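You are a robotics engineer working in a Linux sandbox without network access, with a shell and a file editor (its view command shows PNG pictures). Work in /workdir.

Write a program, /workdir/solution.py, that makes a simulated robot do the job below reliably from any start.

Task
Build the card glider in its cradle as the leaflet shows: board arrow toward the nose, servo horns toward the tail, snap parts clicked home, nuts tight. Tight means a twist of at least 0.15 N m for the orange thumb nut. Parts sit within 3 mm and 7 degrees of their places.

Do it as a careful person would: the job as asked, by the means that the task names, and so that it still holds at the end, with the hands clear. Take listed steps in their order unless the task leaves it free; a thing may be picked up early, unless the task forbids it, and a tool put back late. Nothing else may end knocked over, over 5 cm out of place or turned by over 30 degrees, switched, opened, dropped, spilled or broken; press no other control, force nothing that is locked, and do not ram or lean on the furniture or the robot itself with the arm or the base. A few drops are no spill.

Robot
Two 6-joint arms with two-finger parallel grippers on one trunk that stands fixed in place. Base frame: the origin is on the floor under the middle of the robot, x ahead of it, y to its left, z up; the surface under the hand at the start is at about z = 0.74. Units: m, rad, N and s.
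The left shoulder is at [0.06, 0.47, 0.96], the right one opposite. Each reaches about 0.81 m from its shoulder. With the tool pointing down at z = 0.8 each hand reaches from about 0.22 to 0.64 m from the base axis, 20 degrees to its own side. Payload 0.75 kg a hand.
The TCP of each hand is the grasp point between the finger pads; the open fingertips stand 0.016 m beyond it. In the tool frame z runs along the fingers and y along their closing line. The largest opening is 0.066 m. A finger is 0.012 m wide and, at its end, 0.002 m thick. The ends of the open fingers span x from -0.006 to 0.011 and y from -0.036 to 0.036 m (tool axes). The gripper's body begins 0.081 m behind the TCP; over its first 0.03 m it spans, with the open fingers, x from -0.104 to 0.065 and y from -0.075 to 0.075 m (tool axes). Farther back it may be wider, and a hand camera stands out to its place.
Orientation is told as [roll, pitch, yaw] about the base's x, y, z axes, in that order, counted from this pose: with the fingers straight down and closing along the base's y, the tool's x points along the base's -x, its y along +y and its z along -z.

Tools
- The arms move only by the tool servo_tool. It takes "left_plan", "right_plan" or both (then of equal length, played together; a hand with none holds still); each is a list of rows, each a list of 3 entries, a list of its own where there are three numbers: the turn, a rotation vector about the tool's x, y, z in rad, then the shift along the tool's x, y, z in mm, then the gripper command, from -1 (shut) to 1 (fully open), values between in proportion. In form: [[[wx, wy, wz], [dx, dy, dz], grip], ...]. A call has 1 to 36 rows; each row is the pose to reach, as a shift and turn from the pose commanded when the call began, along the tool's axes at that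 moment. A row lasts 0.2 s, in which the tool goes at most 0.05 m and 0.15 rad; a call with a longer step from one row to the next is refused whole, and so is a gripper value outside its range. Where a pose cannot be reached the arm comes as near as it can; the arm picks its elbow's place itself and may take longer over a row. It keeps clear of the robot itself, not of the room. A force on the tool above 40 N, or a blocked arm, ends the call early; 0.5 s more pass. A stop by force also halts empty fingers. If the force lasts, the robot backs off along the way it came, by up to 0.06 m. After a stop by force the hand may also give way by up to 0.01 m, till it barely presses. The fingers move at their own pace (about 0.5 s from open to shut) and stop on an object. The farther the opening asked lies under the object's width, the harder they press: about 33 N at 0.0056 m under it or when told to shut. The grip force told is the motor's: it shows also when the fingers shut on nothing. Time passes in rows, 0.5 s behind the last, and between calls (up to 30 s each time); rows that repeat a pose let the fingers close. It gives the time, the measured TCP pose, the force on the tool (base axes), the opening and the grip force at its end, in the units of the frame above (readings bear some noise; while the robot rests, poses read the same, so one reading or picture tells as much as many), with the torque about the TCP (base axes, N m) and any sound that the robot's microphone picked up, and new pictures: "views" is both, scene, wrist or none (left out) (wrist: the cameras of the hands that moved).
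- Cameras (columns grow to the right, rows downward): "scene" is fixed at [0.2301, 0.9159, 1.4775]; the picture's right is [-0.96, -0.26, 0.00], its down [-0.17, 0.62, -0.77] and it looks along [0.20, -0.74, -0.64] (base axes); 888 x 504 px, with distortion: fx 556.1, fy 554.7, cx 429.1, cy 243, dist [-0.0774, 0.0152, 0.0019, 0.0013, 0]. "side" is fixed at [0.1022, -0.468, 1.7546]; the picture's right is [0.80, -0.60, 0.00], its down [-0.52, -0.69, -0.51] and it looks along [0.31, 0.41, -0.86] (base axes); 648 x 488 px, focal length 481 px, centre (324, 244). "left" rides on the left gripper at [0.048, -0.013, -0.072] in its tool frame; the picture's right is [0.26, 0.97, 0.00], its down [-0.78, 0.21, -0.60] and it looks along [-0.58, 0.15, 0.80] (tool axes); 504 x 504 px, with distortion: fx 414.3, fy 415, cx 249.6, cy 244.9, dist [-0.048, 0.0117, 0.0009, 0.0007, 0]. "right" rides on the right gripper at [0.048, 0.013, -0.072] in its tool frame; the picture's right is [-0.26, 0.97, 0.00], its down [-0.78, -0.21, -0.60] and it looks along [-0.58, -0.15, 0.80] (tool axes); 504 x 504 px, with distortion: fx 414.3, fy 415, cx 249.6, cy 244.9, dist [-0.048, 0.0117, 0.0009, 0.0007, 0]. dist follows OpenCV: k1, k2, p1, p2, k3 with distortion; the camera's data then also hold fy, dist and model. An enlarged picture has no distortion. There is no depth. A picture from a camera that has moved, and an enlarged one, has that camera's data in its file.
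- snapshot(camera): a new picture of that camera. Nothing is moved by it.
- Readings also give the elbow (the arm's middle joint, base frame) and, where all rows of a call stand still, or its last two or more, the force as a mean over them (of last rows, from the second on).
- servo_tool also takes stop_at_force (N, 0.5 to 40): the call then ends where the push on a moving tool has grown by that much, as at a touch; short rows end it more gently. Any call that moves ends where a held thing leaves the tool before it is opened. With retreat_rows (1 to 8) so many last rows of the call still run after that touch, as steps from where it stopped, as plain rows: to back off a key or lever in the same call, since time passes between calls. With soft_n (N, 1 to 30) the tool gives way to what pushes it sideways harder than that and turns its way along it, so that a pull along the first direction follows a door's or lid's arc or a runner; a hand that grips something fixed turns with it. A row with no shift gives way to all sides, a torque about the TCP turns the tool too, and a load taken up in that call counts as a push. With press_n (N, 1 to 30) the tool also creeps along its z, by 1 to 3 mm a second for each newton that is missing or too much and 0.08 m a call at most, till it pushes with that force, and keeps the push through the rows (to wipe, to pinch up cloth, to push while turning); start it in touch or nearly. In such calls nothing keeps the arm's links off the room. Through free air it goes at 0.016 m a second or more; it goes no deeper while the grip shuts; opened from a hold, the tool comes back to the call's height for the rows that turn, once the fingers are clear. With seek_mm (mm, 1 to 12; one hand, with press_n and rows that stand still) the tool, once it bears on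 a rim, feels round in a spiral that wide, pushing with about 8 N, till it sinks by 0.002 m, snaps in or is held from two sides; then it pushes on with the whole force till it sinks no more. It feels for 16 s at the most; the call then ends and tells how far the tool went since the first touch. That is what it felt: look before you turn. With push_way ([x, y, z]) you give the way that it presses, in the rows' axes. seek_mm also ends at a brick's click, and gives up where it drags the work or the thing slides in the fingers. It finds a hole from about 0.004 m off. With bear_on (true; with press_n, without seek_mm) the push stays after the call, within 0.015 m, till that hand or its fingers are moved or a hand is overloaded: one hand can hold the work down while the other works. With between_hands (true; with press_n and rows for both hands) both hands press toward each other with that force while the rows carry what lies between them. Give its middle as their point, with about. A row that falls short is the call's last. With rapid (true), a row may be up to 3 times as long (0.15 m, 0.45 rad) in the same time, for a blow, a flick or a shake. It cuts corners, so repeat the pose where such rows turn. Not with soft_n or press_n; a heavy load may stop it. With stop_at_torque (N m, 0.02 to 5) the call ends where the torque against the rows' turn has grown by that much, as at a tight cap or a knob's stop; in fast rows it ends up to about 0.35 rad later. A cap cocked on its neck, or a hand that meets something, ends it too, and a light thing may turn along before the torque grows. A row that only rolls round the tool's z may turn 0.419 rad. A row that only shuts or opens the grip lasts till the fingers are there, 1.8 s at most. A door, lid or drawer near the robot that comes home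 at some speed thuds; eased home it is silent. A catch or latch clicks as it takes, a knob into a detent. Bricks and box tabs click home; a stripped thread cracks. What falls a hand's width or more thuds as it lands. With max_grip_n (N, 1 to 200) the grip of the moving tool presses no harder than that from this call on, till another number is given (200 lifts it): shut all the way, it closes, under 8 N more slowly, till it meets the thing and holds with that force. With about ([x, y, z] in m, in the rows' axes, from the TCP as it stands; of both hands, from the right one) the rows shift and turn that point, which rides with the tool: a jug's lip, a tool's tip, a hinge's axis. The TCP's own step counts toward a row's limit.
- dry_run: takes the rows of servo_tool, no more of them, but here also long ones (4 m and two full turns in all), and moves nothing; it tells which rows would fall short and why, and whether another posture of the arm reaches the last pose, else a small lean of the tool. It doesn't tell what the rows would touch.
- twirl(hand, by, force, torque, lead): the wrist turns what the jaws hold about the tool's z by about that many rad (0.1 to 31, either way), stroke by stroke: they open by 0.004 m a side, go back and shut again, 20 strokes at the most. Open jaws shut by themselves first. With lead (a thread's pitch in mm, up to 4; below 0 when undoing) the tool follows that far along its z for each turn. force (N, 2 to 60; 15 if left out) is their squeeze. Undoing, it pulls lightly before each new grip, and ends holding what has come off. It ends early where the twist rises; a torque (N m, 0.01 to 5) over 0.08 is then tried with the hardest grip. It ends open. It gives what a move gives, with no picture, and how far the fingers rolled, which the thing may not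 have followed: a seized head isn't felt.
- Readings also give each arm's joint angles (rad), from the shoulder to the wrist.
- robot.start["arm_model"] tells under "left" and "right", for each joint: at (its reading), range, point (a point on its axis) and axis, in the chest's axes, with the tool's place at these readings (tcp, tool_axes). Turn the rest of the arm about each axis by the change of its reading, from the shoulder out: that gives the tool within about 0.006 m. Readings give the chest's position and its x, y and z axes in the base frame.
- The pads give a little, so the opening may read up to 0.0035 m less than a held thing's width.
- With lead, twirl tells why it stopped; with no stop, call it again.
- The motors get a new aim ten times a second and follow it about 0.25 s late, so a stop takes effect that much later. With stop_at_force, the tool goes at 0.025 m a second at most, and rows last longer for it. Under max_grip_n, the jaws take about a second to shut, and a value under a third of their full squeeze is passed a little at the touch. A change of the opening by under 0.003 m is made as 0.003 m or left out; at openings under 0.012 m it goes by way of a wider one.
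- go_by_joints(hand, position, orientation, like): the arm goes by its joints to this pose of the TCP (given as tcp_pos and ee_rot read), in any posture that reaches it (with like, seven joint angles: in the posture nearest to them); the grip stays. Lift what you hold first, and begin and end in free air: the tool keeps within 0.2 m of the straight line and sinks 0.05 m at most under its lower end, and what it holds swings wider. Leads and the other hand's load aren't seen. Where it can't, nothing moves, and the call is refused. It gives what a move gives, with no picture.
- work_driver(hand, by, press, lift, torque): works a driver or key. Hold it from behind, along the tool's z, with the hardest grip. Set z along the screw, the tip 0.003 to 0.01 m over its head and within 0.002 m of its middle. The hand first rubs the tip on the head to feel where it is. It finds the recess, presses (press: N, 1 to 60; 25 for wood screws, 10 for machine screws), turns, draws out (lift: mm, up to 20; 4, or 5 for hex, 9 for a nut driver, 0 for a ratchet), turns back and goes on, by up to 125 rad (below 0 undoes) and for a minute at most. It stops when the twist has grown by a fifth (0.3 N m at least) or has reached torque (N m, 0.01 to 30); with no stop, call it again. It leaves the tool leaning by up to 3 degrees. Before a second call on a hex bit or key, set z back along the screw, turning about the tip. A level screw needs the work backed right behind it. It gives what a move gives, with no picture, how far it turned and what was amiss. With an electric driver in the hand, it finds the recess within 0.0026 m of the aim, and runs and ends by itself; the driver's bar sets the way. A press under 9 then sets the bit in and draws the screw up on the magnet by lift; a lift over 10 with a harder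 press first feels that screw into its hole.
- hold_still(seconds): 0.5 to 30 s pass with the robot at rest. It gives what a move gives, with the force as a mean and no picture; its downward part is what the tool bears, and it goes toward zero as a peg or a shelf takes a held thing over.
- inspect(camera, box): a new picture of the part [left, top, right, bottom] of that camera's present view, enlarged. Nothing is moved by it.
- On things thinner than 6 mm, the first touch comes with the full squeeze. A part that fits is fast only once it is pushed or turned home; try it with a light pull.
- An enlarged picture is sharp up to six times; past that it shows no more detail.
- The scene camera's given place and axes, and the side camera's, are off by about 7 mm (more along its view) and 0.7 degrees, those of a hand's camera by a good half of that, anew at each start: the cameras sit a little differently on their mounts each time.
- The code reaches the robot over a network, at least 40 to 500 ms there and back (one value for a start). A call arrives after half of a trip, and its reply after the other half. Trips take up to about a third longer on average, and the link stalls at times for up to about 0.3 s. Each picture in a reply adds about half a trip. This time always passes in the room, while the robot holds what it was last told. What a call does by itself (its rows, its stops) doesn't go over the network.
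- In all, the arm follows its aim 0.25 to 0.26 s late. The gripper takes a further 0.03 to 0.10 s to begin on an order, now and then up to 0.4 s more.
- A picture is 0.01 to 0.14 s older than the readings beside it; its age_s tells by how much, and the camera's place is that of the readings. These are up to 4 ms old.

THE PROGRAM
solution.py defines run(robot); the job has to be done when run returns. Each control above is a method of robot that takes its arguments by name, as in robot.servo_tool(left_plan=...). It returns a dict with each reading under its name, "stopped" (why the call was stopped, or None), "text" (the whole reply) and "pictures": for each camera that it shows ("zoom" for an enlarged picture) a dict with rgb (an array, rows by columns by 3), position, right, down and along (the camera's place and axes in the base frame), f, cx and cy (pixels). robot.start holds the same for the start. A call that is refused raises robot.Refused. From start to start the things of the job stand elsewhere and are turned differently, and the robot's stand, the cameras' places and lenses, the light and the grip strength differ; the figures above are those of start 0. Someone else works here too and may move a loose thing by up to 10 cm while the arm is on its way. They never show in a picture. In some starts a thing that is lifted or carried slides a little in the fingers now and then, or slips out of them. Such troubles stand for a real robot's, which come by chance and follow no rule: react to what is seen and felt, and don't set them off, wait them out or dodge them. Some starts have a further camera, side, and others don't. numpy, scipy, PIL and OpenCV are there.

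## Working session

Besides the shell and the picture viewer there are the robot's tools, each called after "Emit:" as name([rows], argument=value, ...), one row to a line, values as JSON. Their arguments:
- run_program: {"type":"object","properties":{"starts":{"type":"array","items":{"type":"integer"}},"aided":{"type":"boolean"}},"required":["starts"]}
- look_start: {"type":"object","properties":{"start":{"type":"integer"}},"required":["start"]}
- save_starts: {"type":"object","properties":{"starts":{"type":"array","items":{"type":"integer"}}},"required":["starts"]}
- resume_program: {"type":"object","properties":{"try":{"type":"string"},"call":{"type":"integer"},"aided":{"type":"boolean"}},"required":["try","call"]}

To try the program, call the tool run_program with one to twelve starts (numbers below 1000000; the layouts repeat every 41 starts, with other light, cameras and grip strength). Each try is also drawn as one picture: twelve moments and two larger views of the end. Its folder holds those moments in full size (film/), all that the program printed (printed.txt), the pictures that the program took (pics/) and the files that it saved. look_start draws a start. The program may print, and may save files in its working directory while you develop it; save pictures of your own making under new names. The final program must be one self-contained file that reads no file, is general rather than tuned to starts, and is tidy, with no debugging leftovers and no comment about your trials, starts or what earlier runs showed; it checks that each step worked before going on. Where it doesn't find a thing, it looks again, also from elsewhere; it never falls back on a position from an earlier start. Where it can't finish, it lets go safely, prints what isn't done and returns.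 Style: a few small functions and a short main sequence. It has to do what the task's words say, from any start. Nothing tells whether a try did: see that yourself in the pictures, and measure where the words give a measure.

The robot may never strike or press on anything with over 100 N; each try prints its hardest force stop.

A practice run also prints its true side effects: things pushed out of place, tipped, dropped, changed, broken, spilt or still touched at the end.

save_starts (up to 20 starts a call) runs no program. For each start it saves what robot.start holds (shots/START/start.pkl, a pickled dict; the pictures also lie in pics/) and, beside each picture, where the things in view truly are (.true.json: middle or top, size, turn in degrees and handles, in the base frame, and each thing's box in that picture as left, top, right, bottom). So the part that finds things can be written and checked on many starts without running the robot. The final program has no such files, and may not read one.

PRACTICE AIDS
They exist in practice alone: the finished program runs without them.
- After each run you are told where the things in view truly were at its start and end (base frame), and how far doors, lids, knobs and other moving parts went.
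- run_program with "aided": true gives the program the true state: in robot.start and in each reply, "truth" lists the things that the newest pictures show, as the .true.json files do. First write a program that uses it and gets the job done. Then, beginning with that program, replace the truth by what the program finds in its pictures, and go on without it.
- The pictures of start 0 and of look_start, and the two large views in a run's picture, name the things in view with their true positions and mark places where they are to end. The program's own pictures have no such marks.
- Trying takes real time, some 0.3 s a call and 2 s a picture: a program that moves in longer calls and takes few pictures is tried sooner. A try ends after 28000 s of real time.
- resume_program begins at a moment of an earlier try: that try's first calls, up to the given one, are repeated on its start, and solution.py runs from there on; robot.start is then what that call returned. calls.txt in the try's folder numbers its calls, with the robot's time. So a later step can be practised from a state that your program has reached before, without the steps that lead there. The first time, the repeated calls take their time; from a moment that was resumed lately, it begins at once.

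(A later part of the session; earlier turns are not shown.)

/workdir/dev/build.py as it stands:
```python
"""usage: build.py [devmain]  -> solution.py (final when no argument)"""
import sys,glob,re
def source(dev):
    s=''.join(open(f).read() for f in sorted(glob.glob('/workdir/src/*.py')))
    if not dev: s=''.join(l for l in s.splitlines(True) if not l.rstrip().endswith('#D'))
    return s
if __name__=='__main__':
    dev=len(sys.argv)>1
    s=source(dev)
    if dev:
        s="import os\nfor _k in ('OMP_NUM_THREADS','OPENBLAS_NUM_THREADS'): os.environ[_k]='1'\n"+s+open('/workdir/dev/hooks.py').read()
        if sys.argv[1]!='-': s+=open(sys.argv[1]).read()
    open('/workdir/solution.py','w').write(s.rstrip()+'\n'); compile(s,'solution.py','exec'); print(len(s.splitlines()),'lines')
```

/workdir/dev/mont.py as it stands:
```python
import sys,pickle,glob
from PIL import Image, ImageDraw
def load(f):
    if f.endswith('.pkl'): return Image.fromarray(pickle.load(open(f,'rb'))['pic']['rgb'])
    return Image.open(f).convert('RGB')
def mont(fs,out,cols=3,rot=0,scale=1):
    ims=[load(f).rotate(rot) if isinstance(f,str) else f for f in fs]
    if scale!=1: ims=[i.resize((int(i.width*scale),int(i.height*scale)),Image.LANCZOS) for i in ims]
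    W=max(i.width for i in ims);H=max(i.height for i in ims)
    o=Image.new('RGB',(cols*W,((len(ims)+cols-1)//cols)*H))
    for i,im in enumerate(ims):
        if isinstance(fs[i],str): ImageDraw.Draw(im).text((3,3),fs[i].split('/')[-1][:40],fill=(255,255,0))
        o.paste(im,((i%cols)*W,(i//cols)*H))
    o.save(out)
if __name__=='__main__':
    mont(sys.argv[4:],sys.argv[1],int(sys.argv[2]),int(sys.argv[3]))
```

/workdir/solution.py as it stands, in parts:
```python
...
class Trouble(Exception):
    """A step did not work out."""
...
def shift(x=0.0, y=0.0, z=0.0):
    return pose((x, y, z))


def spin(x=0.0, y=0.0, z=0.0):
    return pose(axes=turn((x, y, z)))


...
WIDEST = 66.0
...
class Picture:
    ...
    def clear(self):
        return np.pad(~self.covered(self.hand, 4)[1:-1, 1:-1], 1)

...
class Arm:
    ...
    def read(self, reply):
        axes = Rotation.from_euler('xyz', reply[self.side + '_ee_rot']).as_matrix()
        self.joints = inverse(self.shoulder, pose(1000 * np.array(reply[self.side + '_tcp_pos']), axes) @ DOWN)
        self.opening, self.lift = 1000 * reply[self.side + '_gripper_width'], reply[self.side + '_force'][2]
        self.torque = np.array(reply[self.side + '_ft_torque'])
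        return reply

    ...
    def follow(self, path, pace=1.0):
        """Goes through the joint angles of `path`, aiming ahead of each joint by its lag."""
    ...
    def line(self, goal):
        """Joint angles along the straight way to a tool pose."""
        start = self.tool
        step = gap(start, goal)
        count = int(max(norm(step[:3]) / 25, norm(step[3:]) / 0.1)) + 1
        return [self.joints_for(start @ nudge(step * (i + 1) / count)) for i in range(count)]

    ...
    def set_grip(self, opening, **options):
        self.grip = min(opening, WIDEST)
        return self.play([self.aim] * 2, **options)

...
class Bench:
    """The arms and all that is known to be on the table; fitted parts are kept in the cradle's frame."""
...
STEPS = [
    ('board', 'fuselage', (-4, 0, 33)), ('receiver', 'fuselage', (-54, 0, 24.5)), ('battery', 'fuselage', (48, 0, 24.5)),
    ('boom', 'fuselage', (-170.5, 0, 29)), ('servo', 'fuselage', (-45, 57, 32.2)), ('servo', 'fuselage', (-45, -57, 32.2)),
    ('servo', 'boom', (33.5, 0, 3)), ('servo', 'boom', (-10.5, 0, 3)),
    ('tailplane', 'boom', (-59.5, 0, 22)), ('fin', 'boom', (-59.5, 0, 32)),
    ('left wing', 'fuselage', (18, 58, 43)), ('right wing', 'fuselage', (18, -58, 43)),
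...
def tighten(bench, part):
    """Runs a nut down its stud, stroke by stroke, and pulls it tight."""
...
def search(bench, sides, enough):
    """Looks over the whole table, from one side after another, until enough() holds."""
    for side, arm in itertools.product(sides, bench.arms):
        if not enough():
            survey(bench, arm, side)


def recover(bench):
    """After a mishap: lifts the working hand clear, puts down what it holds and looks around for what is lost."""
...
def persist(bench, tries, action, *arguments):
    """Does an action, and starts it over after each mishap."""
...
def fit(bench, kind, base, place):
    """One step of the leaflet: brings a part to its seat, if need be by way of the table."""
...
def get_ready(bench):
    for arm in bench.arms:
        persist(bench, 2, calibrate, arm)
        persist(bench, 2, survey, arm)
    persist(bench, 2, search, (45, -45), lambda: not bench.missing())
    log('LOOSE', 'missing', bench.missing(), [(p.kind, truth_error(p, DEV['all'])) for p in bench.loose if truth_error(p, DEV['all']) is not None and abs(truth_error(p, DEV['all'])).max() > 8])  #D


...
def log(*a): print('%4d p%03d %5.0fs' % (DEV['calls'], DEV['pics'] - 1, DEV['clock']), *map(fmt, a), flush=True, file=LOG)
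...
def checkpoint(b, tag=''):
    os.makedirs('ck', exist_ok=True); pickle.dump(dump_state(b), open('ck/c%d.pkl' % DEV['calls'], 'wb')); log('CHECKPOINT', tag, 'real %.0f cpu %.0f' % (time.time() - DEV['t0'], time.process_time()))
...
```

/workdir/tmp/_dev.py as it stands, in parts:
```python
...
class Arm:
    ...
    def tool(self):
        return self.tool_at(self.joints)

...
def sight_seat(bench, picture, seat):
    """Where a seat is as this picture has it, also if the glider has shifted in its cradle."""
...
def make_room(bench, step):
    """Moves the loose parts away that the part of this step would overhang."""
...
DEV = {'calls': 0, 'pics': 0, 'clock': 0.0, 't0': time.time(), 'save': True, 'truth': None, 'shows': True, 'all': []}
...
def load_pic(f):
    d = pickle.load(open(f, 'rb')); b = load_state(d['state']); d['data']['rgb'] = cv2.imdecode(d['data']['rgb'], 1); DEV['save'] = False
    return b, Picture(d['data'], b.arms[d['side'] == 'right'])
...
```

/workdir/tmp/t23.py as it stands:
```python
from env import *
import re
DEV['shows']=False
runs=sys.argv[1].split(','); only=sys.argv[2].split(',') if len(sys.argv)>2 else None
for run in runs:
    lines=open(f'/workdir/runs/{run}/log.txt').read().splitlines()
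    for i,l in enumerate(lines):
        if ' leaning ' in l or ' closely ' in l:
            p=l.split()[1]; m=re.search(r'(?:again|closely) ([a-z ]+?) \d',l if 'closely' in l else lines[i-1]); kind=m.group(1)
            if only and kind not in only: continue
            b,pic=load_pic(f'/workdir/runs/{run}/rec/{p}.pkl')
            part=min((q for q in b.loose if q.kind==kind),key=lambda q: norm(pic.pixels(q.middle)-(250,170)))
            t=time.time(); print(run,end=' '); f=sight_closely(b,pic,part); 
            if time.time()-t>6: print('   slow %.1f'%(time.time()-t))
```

```bash
cd /workdir && ls -la tmp/plan_all.txt tmp/o1.txt tmp/o2.txt; grep -E "NONE|c([5-9]|1[0-9])\.[0-9]" tmp/plan_all.txt | cut -c1-150 | head -70; grep -h CHECKPOINT runs/023_start2/log.txt | grep -v "lined\|set down" | cut -c1-70; cat dev/m_k.py | head -30
```

```text
-rw-r--r-- 1 agent agent  1144 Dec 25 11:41 tmp/o1.txt
-rw-r--r-- 1 agent agent  1027 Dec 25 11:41 tmp/o2.txt
-rw-r--r-- 1 agent agent 55258 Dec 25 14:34 tmp/plan_all.txt
  0 servo  10.6s [558.  81.] col 2 | l w13 c11.6 k27 l26 | l w13 c1.2 k0 l23
  0 servo  4.8s [568.   9.] col 3 | r w13 c6.7 k18 l39 | r w13 c1.1 k0 l38 | l w13 c0.0 k0 l0 | l w13 c0.0 k0 l0
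  5 board  3.2s [622. -55.] col 23 | r w40 c8.3 k24 l38 | r w40 c1.1 k0 l37 | r w40 c0.4 k0 l23 | r w40 c1.0 k0 l23
  7 board  0.8s [638. 171.] col 42 | l w40 c5.9 k24 l30 | l w40 c1.5 k0 l30
  7 receiver NONE 2.3s [622.  26.] col 4
  8 battery  4.2s [ 668. -259.] col 100 | r w30 c6.8 k27 l32 | r w30 c3.0 k0 l30
  10 fin  7.2s [317. 138.] col 1 | l w44 c0.0 k0 l1 | l w44 c0.0 k0 l0 | l w44 c1.6 k0 l45 | l w44 c8.3 k0 l53
  11 boom  2.9s [620. 360.] col 2 | l w32 c5.3 k18 l39 | l w32 c1.7 k0 l45 | l w28 c0.2 k0 l8 | l w28 c0.2 k0 l0
  11 left wing  1.7s [ 541. -228.] col 30 | r w60 c1.5 k0 l38 | r w60 c10.1 k0 l38
  12 receiver  11.6s [571.  16.] col 26 | l w20 c6.7 k18 l32 | l w20 c0.7 k0 l30 | l w34 c0.4 k0 l23 | l w34 c0.9 k0 l23
  12 fin  8.5s [309. 135.] col 41 | l w44 c5.4 k24 l44 | l w44 c1.7 k0 l45 | l w18 c0.2 k0 l8 | l w18 c0.0 k0 l0
  13 battery NONE 3.9s [594. -29.] col 6
  15 receiver  2.5s [621. -95.] col 46 | r w34 c4.2 k12 l38 | r w34 c5.4 k0 l38
  17 servo  2.2s [342.  14.] col 30 | r w13 c1.2 k0 l38 | r w13 c5.3 k0 l38
  19 fin  5.5s [507. 281.] col 4 | l w44 c0.2 k0 l1 | l w44 c0.0 k0 l0 | l w44 c1.6 k0 l45 | l w44 c6.7 k0 l53
  20 servo  0.2s [631.  74.] col 42 | l w13 c6.2 k18 l39 | l w13 c2.3 k0 l38
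  20 fin  5.7s [443. 493.] col 66 | l w44 c5.4 k12 l44 | l w44 c1.7 k0 l45 | l w18 c0.2 k0 l8 | l w18 c0.0 k0 l0
  21 battery  3.6s [ 393. -180.] col 41 | r w30 c1.0 k0 l30 | r w30 c8.5 k0 l30
  21 left wing  8.9s [530. -28.] col 11 | l w28 c7.8 k24 l15 | l w28 c0.2 k0 l15 | l w60 c0.4 k0 l8 | l w60 c0.2 k0 l8
  22 receiver  0.5s [734. 517.] col 26 | l w34 c6.1 k18 l32 | l w34 c1.9 k0 l30
  23 fin  5.4s [244. 474.] col 25 | l w44 c0.4 k0 l23 | l w44 c0.4 k0 l23 | l w44 c1.6 k0 l45 | l w44 c6.2 k0 l53
  27 receiver  8.6s [575.   9.] col 2 | r w20 c11.1 k27 l46 | r w20 c1.7 k0 l45 | l w34 c0.0 k0 l8 | l w34 c0.1 k0 l8
  30 fin  5.4s [212. 350.] col -6 | l w44 c8.3 k27 l47 | l w44 c1.7 k0 l45 | l w18 c0.2 k0 l8 | l w18 c0.0 k0 l0
  31 receiver  1.9s [620.  -8.] col 9 | l w20 c10.7 k18 l46 | l w20 c1.7 k0 l45 | l w34 c0.4 k0 l23 | l w34 c0.9 k0 l23
  32 fin NONE 15.5s [448. 341.] col -11
  33 fin  6.8s [225. 278.] col 7 | l w44 c0.2 k0 l16 | l w44 c0.2 k0 l15 | l w44 c1.6 k0 l45 | l w44 c6.7 k0 l53
  33 left wing  3.6s [506. -54.] col 7 | l w60 c7.3 k0 l30 | l w60 c2.5 k0 l30
  34 fin NONE 16.4s [360. 377.] col -1
  34 left wing  1.6s [ 496. -175.] col 37 | r w28 c0.0 k0 l0 | r w28 c0.0 k0 l0 | l w60 c5.2 k0 l30 | l w60 c2.0 k0 l30
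  36 board  1.5s [542.  -3.] col 43 | l w40 c6.4 k12 l37 | l w40 c2.6 k0 l37
  36 battery  2.5s [ 568. -164.] col 35 | r w30 c0.7 k0 l30 | r w30 c8.5 k0 l30
  37 receiver  4.6s [639. 145.] col 10 | l w34 c8.4 k24 l23 | l w34 c0.8 k0 l23
  46 p020   139s CHECKPOINT board real 217 cpu 62
 119 p032   268s CHECKPOINT receiver real 359 cpu 80
 152 p040   326s CHECKPOINT battery real 430 cpu 89
 191 p048   392s CHECKPOINT boom real 502 cpu 98
 237 p056   469s CHECKPOINT servo real 613 cpu 108
 274 p064   535s CHECKPOINT servo real 717 cpu 119
 311 p072   603s CHECKPOINT servo real 827 cpu 131
 346 p080   660s CHECKPOINT servo real 919 cpu 138
 380 p088   718s CHECKPOINT tailplane real 1012 cpu 148
 419 p096   782s CHECKPOINT fin real 1111 cpu 157
 502 p112   944s CHECKPOINT left wing real 1352 cpu 190
 543 p120  1014s CHECKPOINT right wing real 1460 cpu 200
 575 p128  1068s CHECKPOINT nut real 1550 cpu 210
 747 p137  1404s CHECKPOINT nut real 2104 cpu 225
 912 p146  1738s CHECKPOINT hatch real 2778 cpu 249
 959 p154  1825s CHECKPOINT nose real 2935 cpu 264
1007 p162  1909s CHECKPOINT end real 3086 cpu 273
def run(robot):
    b = resume(robot, '011_start3', 47); arm = b.arms[0]; P = np.array([3.6, 0, 16])
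    heading = np.arctan2(*(carry(b.cradle, (-165, 0, 8)) - arm.shoulder)[1::-1])
    goal = pose(carry(b.cradle, (-165, 0, 8))) @ spin(z=heading) @ spin(y=-0.2) @ DOWN @ inv(TIP)
    arm.set_grip(0)
    travel(b, arm, shift(z=40) @ goal); arm.follow(arm.line(shift(z=8) @ goal), 0.4)
    for k in range(9):
        arm.trim(goal, P, 2.0); log(apart(goal, arm.tool, P), np.round(1000 * (arm.joints - arm.aim)), DEV['last']['left_force'])
    DEV['tag'] = 'k'
    K = np.array([43, 265, 227, 10.4, 37, 10.4]) * 1000; base = arm.aim; J = arm.slopes(P)
    def go(aim):
        r = arm.play(arm.between(arm.aim, aim, 0.2) + [aim] * 5); tau = J.T @ np.r_[r['left_force'], 1000 * np.array(r['left_ft_torque'])] / 1000
        log(apart(goal, arm.tool, P), np.round(1000 * (arm.joints - arm.aim)), r['left_force'], r['left_ft_torque'], 'tau', tau)
    for f in (5, 10, 15, 20):
        go(base + J[:3].T @ (0, 0, -f) / K)
    mid = arm.aim
    for j, d in ((0, 0.04), (3, 0.06), (4, 0.025), (2, 0.012), (5, 0.03)):
        log('joint', j)
        for s in (1, -1, 0): go(mid + np.eye(6)[j] * d * s)
    for f in (25, 15, 5, 0):
        go(base + J[:3].T @ (0, 0, -f) / K)
    arm.follow(arm.line(shift(z=40) @ goal), 0.4)
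```

```bash
cd /workdir && cat > dev/m_p.py <<'E'

import re, traceback
PLANS = {5: [0, 3, 8, 9], 0: [3, 4, 5, 6], 27: [1, 2, 14], 31: [1, 10, 12], 21: [2, 10, 11], 11: [3, 10, 15], 12: [1, 3, 8, 9],
         30: [3, 8, 9, 15], 8: [2, 11, 13], 20: [4, 5, 3, 6], 33: [10, 12], 36: [0, 2, 14]}
DROPS = {27: ['battery'], 30: ['nose'], 20: ['servo'], 33: ['nut'], 36: ['hatch'], 21: ['right wing']}
START = int(re.search(r'start(\d+)', os.getcwd()).group(1)) if '/runs/' in os.getcwd() else 0
_put_in = put_in
def put_in(bench, station, seat):
    arm = station.arm
    if arm.held.kind in DROPS.get(START, []):
        DROPS[START].remove(arm.held.kind); arm.follow(arm.line(shift(z=30) @ arm.tool @ spin(x=0.2)), 0.5)
        arm.held = None; arm.set_grip(WIDEST); arm.set_grip(0); raise Trouble('dev drop')
    return _put_in(bench, station, seat)
def dev_step(bench, number, count):
    if len(bench.fitted) == count:
        make_room(bench, STEPS[number]); fit(bench, *STEPS[number])
    if STEPS[number][0] == 'nut': tighten(bench, bench.fitted[-1])
    for arm in bench.arms: arm.tried.clear()
def run(robot):
    bench = Bench(robot)
    try: get_ready(bench)
    except Exception: log(traceback.format_exc()); print('CRASH ready'); return
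    for number in PLANS[START]:
        checkpoint(bench, STEPS[number][0])
        try: persist(bench, 4, dev_step, number, len(bench.fitted)); print(STEPS[number][0], 'ok')
        except Exception as e:
            log(traceback.format_exc()); print(STEPS[number][0], 'FAILED', repr(e)[:80])
            try: recover(bench)
            except Exception: log(traceback.format_exc())
    try: persist(bench, 3, clear_hands)
    except Exception: log(traceback.format_exc()); print('CRASH clear')
    checkpoint(bench, 'end')
E
python dev/build.py dev/m_p.py; cat > tmp/t27.py <<'E'
# undefined-name check
import ast,builtins,sys,symtable
s=open('/workdir/solution.py').read(); top=symtable.symtable(s,'s','exec'); g={x.get_name() for x in top.get_symbols() if x.is_assigned() or x.is_imported() or x.is_namespace()}
used=set()
def walk(t):
    for x in t.get_symbols():
        if x.is_referenced() and (x.is_global() or t is top):
            used.add(x.get_name())
            if x.get_name() not in g and not hasattr(builtins,x.get_name()): print('UNDEFINED',t.get_name(),x.get_name())
    for c in t.get_children(): walk(c)
walk(top); print('unused',sorted(g-used))
E
python tmp/t27.py; timeout 60 dev/py tmp/t23.py 2>&1 | tail -3; ls runs/023_start5/rec | wc -l; df -h /workdir | tail -1
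```

```text
2009 lines
unused ['load_pic', 'load_trace', 'resume']
    runs=sys.argv[1].split(','); only=sys.argv[2].split(',') if len(sys.argv)>2 else None
         ~~~~~~~~^^^
IndexError: list index out of range
290
/dev/vda        252G  3.7G   78G   5% /
```

```bash
cd /workdir && cat > tmp/t28.py <<'E'
from env import *
import re
DEV['shows']=False
for run in sys.argv[1].split(','):
    lines=[l for l in open(f'/workdir/runs/{run}/log.txt') if ' OFF ' in l]
    for l in lines[1::int(sys.argv[2])]:
        n=int(re.search(r'p(\d+)',l).group(1)); b,p=load_pic(f'/workdir/runs/{run}/rec/p{n:03d}.pkl')
        arm=p.arm
        if not arm.held: continue
        cands=[shift(*at) for k,at in STEPS if k==arm.held.kind]; now=inv(b.cradle)@p.tool@arm.in_hand
        seat=min(cands,key=lambda s:norm(s[:3,3]-now[:3,3])); print(run,n,arm.held.kind,end=' '); t=time.time()
        import io,contextlib; buf=io.StringIO(); globals()['LOG']=buf; log.__globals__['LOG']=buf
        sight_seat(b,p,seat); print([x[16:] for x in buf.getvalue().splitlines() if 'base' in x],'%.1fs'%(time.time()-t))
E
timeout 280 dev/py tmp/t28.py 023_start2,023_start5 2
```

```text
023_start2 30 board [' base 0.63 783 [0.01 0.00 0.01 | -0.05 0.00 0.02] shifted 0.63 [0.01 0.00 0.01 | -0.05 0.00 0.02]'] 1.7s
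023_start2 37 receiver [' base 0.67 991 [0.02 0.01 -0.01 | 0.03 -0.01 -0.02] shifted 0.67 [0.02 0.01 -0.01 | 0.03 -0.01 -0.02]'] 1.9s
023_start2 39 receiver [' base 0.61 834 [0.13 0.10 -0.18 | -0.05 -0.08 -0.05] shifted 0.61 [0.13 0.10 -0.19 | -0.05 -0.08 -0.05]'] 1.8s
023_start2 46 battery [' base 0.63 447 [0.02 0.07 0.06 | 0.03 0.28 -0.16] shifted 0.63 [0.01 0.07 0.06 | 0.04 0.29 -0.16]'] 1.1s
023_start2 53 boom [' base 0.70 419 [-0.01 0.23 0.39 | 0.21 0.13 -0.06] shifted 0.69 [-0.03 0.23 0.45 | 0.23 0.14 -0.06]'] 1.4s
023_start2 55 boom [' base 0.68 250 [-0.49 -0.39 0.67 | -0.13 0.09 0.05] shifted 0.68 [-0.60 -0.39 0.85 | -0.12 0.14 0.04]'] 1.2s
023_start2 62 servo [' base 0.59 372 [-0.16 0.03 0.40 | 0.01 0.40 0.07] shifted 0.59 [-0.17 0.04 0.47 | 0.03 0.44 0.07]'] 1.0s
023_start2 69 servo [' base 0.68 578 [-0.16 -0.11 0.47 | -0.16 0.15 -0.03] shifted 0.68 [-0.17 -0.12 0.52 | -0.18 0.16 -0.04]'] 1.4s
023_start2 71 servo [' base 0.59 568 [-0.01 -0.06 0.12 | -0.03 0.06 0.03] shifted 0.59 [-0.02 -0.07 0.12 | -0.04 0.06 0.03]'] 1.6s
023_start2 78 servo [' base 0.73 193 [0.20 0.36 1.61 | -0.35 -0.50 0.07] shifted 0.74 [0.31 0.27 1.84 | -0.77 -0.68 0.11]'] 0.7s
023_start2 85 servo [' base 0.87 147 [0.06 0.46 0.50 | -0.06 0.21 -0.16] shifted 0.87 [0.00 0.44 0.67 | -0.07 0.31 -0.15]'] 0.9s
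023_start2 87 servo [' base 0.86 195 [-0.50 -0.01 0.66 | -0.19 0.07 -0.12] shifted 0.87 [-0.52 -0.05 0.72 | -0.28 0.09 -0.11]'] 0.9s
023_start2 94 tailplane [' base 0.75 29 [0.51 0.43 1.36 | -0.08 -0.18 -0.06] shifted 0.69 [-4.07 0.51 2.15 | -0.14 0.13 -0.07]'] 0.4s
023_start2 109 fin [' base 0.77 439 [1.23 0.80 0.14 | 0.11 0.32 -0.19] shifted 0.77 [1.23 0.81 0.13 | 0.11 0.33 -0.19]'] 1.2s
023_start2 111 fin [' base 0.73 420 [0.99 0.64 0.69 | -0.28 0.35 -0.13] shifted 0.73 [0.98 0.66 0.70 | -0.31 0.36 -0.14]'] 1.3s
023_start2 118 left wing [' base 0.78 545 [0.08 0.12 0.29 | 0.11 0.01 -0.03] shifted 0.76 [0.11 0.15 0.38 | 0.15 -0.00 -0.03]'] 1.6s
023_start2 125 right wing [' base 0.77 391 [0.03 0.04 -0.07 | 0.03 -0.00 0.03] shifted 0.77 [0.03 0.04 -0.07 | 0.04 -0.00 0.03]'] 1.4s
023_start2 127 right wing [' base 0.74 624 [0.02 0.12 -0.17 | 0.08 -0.01 0.04] shifted 0.74 [0.02 0.12 -0.18 | 0.08 -0.01 0.04]'] 1.4s
023_start2 134 nut [' base 0.74 369 [-0.19 0.17 -0.10 | -0.09 -0.04 0.15] shifted 0.74 [-0.21 0.18 -0.11 | -0.10 -0.05 0.16]'] 1.4s
023_start2 142 nut [' base 0.74 606 [0.01 0.00 -0.02 | 0.03 -0.02 0.01] shifted 0.74 [0.01 -0.00 -0.01 | 0.02 -0.02 0.01]'] 1.8s
023_start2 144 nut [' base 0.72 484 [0.01 0.14 -0.21 | 0.03 0.09 0.06] shifted 0.72 [0.02 0.16 -0.25 | 0.03 0.11 0.07]'] 1.8s
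023_start2 152 hatch [' base 0.42 79 [0.20 -0.07 -0.07 | -0.12 0.15 -0.38] shifted 0.39 [0.58 -0.02 0.93 | 1.29 -0.05 -0.76]'] 1.0s
023_start2 159 nose [' base 0.72 113 [0.22 0.18 0.02 | -0.10 0.02 0.04] shifted 0.70 [0.16 0.12 0.12 | -0.10 -0.04 0.03]'] 1.3s
023_start2 161 nose [' base 0.76 145 [-0.25 -0.04 -0.02 | -0.08 -0.04 -0.10] shifted 0.76 [-0.25 0.06 -0.03 | -0.10 -0.04 -0.07]'] 1.4s
023_start5 40 board [' base 0.61 812 [0.00 0.00 0.01 | 0.04 0.00 -0.00] shifted 0.61 [0.00 0.00 0.02 | 0.04 0.00 -0.00]'] 1.4s
023_start5 47 receiver [' base 0.75 1010 [0.00 0.01 -0.00 | 0.03 0.00 -0.00] shifted 0.75 [0.00 0.01 -0.00 | 0.03 0.00 -0.00]'] 2.0s
023_start5 49 receiver [' base 0.65 759 [-0.01 0.02 0.02 | 0.04 0.01 -0.02] shifted 0.65 [-0.01 0.02 0.02 | 0.05 0.01 -0.02]'] 1.7s
023_start5 56 battery [' base 0.58 546 [-0.01 0.02 0.04 | 0.06 -0.04 0.04] shifted 0.58 [-0.01 0.03 0.04 | 0.07 -0.03 0.05]'] 1.3s
023_start5 63 boom [' base 0.73 407 [0.22 0.42 0.23 | 0.24 0.12 -0.08] shifted 0.74 [0.22 0.43 0.27 | 0.25 0.13 -0.08]'] 1.3s
023_start5 65 boom [' base 0.72 233 [-0.30 -0.30 0.47 | -0.12 0.09 0.06] shifted 0.72 [-0.60 -0.53 0.89 | -0.10 0.18 0.09]'] 1.3s
023_start5 67 boom [' base 0.75 336 [-0.09 -0.32 0.40 | -0.04 0.09 0.07] shifted 0.76 [-0.27 -0.45 0.63 | -0.05 0.13 0.09]'] 1.3s
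023_start5 74 servo [' base 0.70 312 [-0.27 -0.10 0.24 | -0.18 0.21 0.14] shifted 0.70 [-0.29 -0.10 0.29 | -0.19 0.25 0.15]'] 1.0s
023_start5 76 servo [' base 0.73 245 [-0.08 0.03 0.13 | 0.17 0.16 0.03] shifted 0.73 [-0.09 0.03 0.15 | 0.19 0.18 0.03]'] 1.0s
023_start5 83 servo [' base 0.65 544 [-0.13 -0.15 0.44 | -0.11 0.20 0.03] shifted 0.65 [-0.13 -0.16 0.48 | -0.13 0.21 0.02]'] 1.5s
023_start5 90 servo [' base 0.73 154 [-0.05 -0.12 0.20 | 0.07 0.13 -0.16] shifted 0.71 [0.21 0.14 2.43 | -0.86 -1.30 0.16]'] 0.7s
023_start5 92 servo [' base 0.81 220 [-0.32 0.10 0.17 | 0.12 0.10 -0.11] shifted 0.81 [-0.29 0.24 0.29 | 0.55 0.00 -0.08]'] 0.8s
023_start5 99 servo [' base 0.84 135 [0.37 -0.30 1.18 | -0.12 -0.00 0.28] shifted 0.84 [0.42 -0.35 1.23 | -0.29 -0.02 0.33]'] 0.7s
023_start5 106 tailplane [' base 0.69 119 [0.46 0.03 0.37 | -0.28 0.11 -0.01] shifted 0.70 [0.38 -0.01 0.55 | -0.46 0.16 0.01]'] 1.0s
023_start5 108 tailplane [' base 0.81 208 [0.83 0.49 0.55 | 0.00 0.25 -0.12] shifted 0.81 [0.84 0.49 0.56 | 0.00 0.26 -0.12]'] 1.1s
023_start5 123 fin [' base 0.23 412 [-0.65 -1.72 -0.56 | -0.65 0.09 1.78] shifted 0.69 [-0.73 -16.69 13.34 | -0.06 0.74 3.13]'] 1.0s
023_start5 125 fin [' base 0.06 405 [0.52 -1.11 -0.07 | 0.06 0.12 -0.43] shifted 0.71 [-3.07 -18.84 8.11 | 0.22 0.01 3.74]'] 0.9s
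023_start5 127 fin [' base 0.10 386 [0.37 0.95 0.96 | -0.09 -0.12 -0.64] shifted 0.65 [-4.95 -19.77 2.03 | -0.71 -2.23 4.14]'] 0.9s
023_start5 129 fin [' base 0.06 382 [-0.04 1.35 -0.04 | 0.24 -0.35 -0.42] shifted 0.25 [6.90 3.41 5.58 | -1.16 1.13 3.84]'] 1.1s
023_start5 135 fin [' base 0.37 422 [1.21 -3.30 0.23 | -1.07 0.18 0.67] shifted 0.73 [1.13 -3.47 4.45 | -4.73 0.28 0.78]'] 1.1s
023_start5 137 fin [' base 0.39 390 [3.72 -2.47 0.05 | -0.74 0.15 0.81] shifted 0.74 [3.37 -3.30 2.37 | -2.30 -1.23 0.69]'] 1.0s
023_start5 148 left wing [' base 0.26 560 [1.26 -1.31 2.28 | 0.38 -0.27 0.62] shifted 0.51 [2.94 -1.27 4.99 | -2.94 -1.57 0.85]'] 1.4s
023_start5 155 right wing [' base 0.52 432 [-1.16 -0.52 1.55 | -0.79 -0.48 -0.13] shifted 0.74 [-0.32 -0.80 8.41 | -4.80 0.01 0.47]'] 1.3s
023_start5 157 right wing [' base 0.71 579 [0.02 0.14 -0.15 | 0.06 -0.05 0.06] shifted 0.71 [0.02 0.15 -0.16 | 0.06 -0.05 0.06]'] 1.5s
023_start5 164 nut [' base 0.74 451 [-0.02 0.02 0.12 | 0.10 -0.03 0.01] shifted 0.74 [-0.02 0.02 0.11 | 0.10 -0.03 0.01]'] 1.1s
```

```bash
cd /workdir && python dev/build.py dev/m_p.py
```

```text
2009 lines
```

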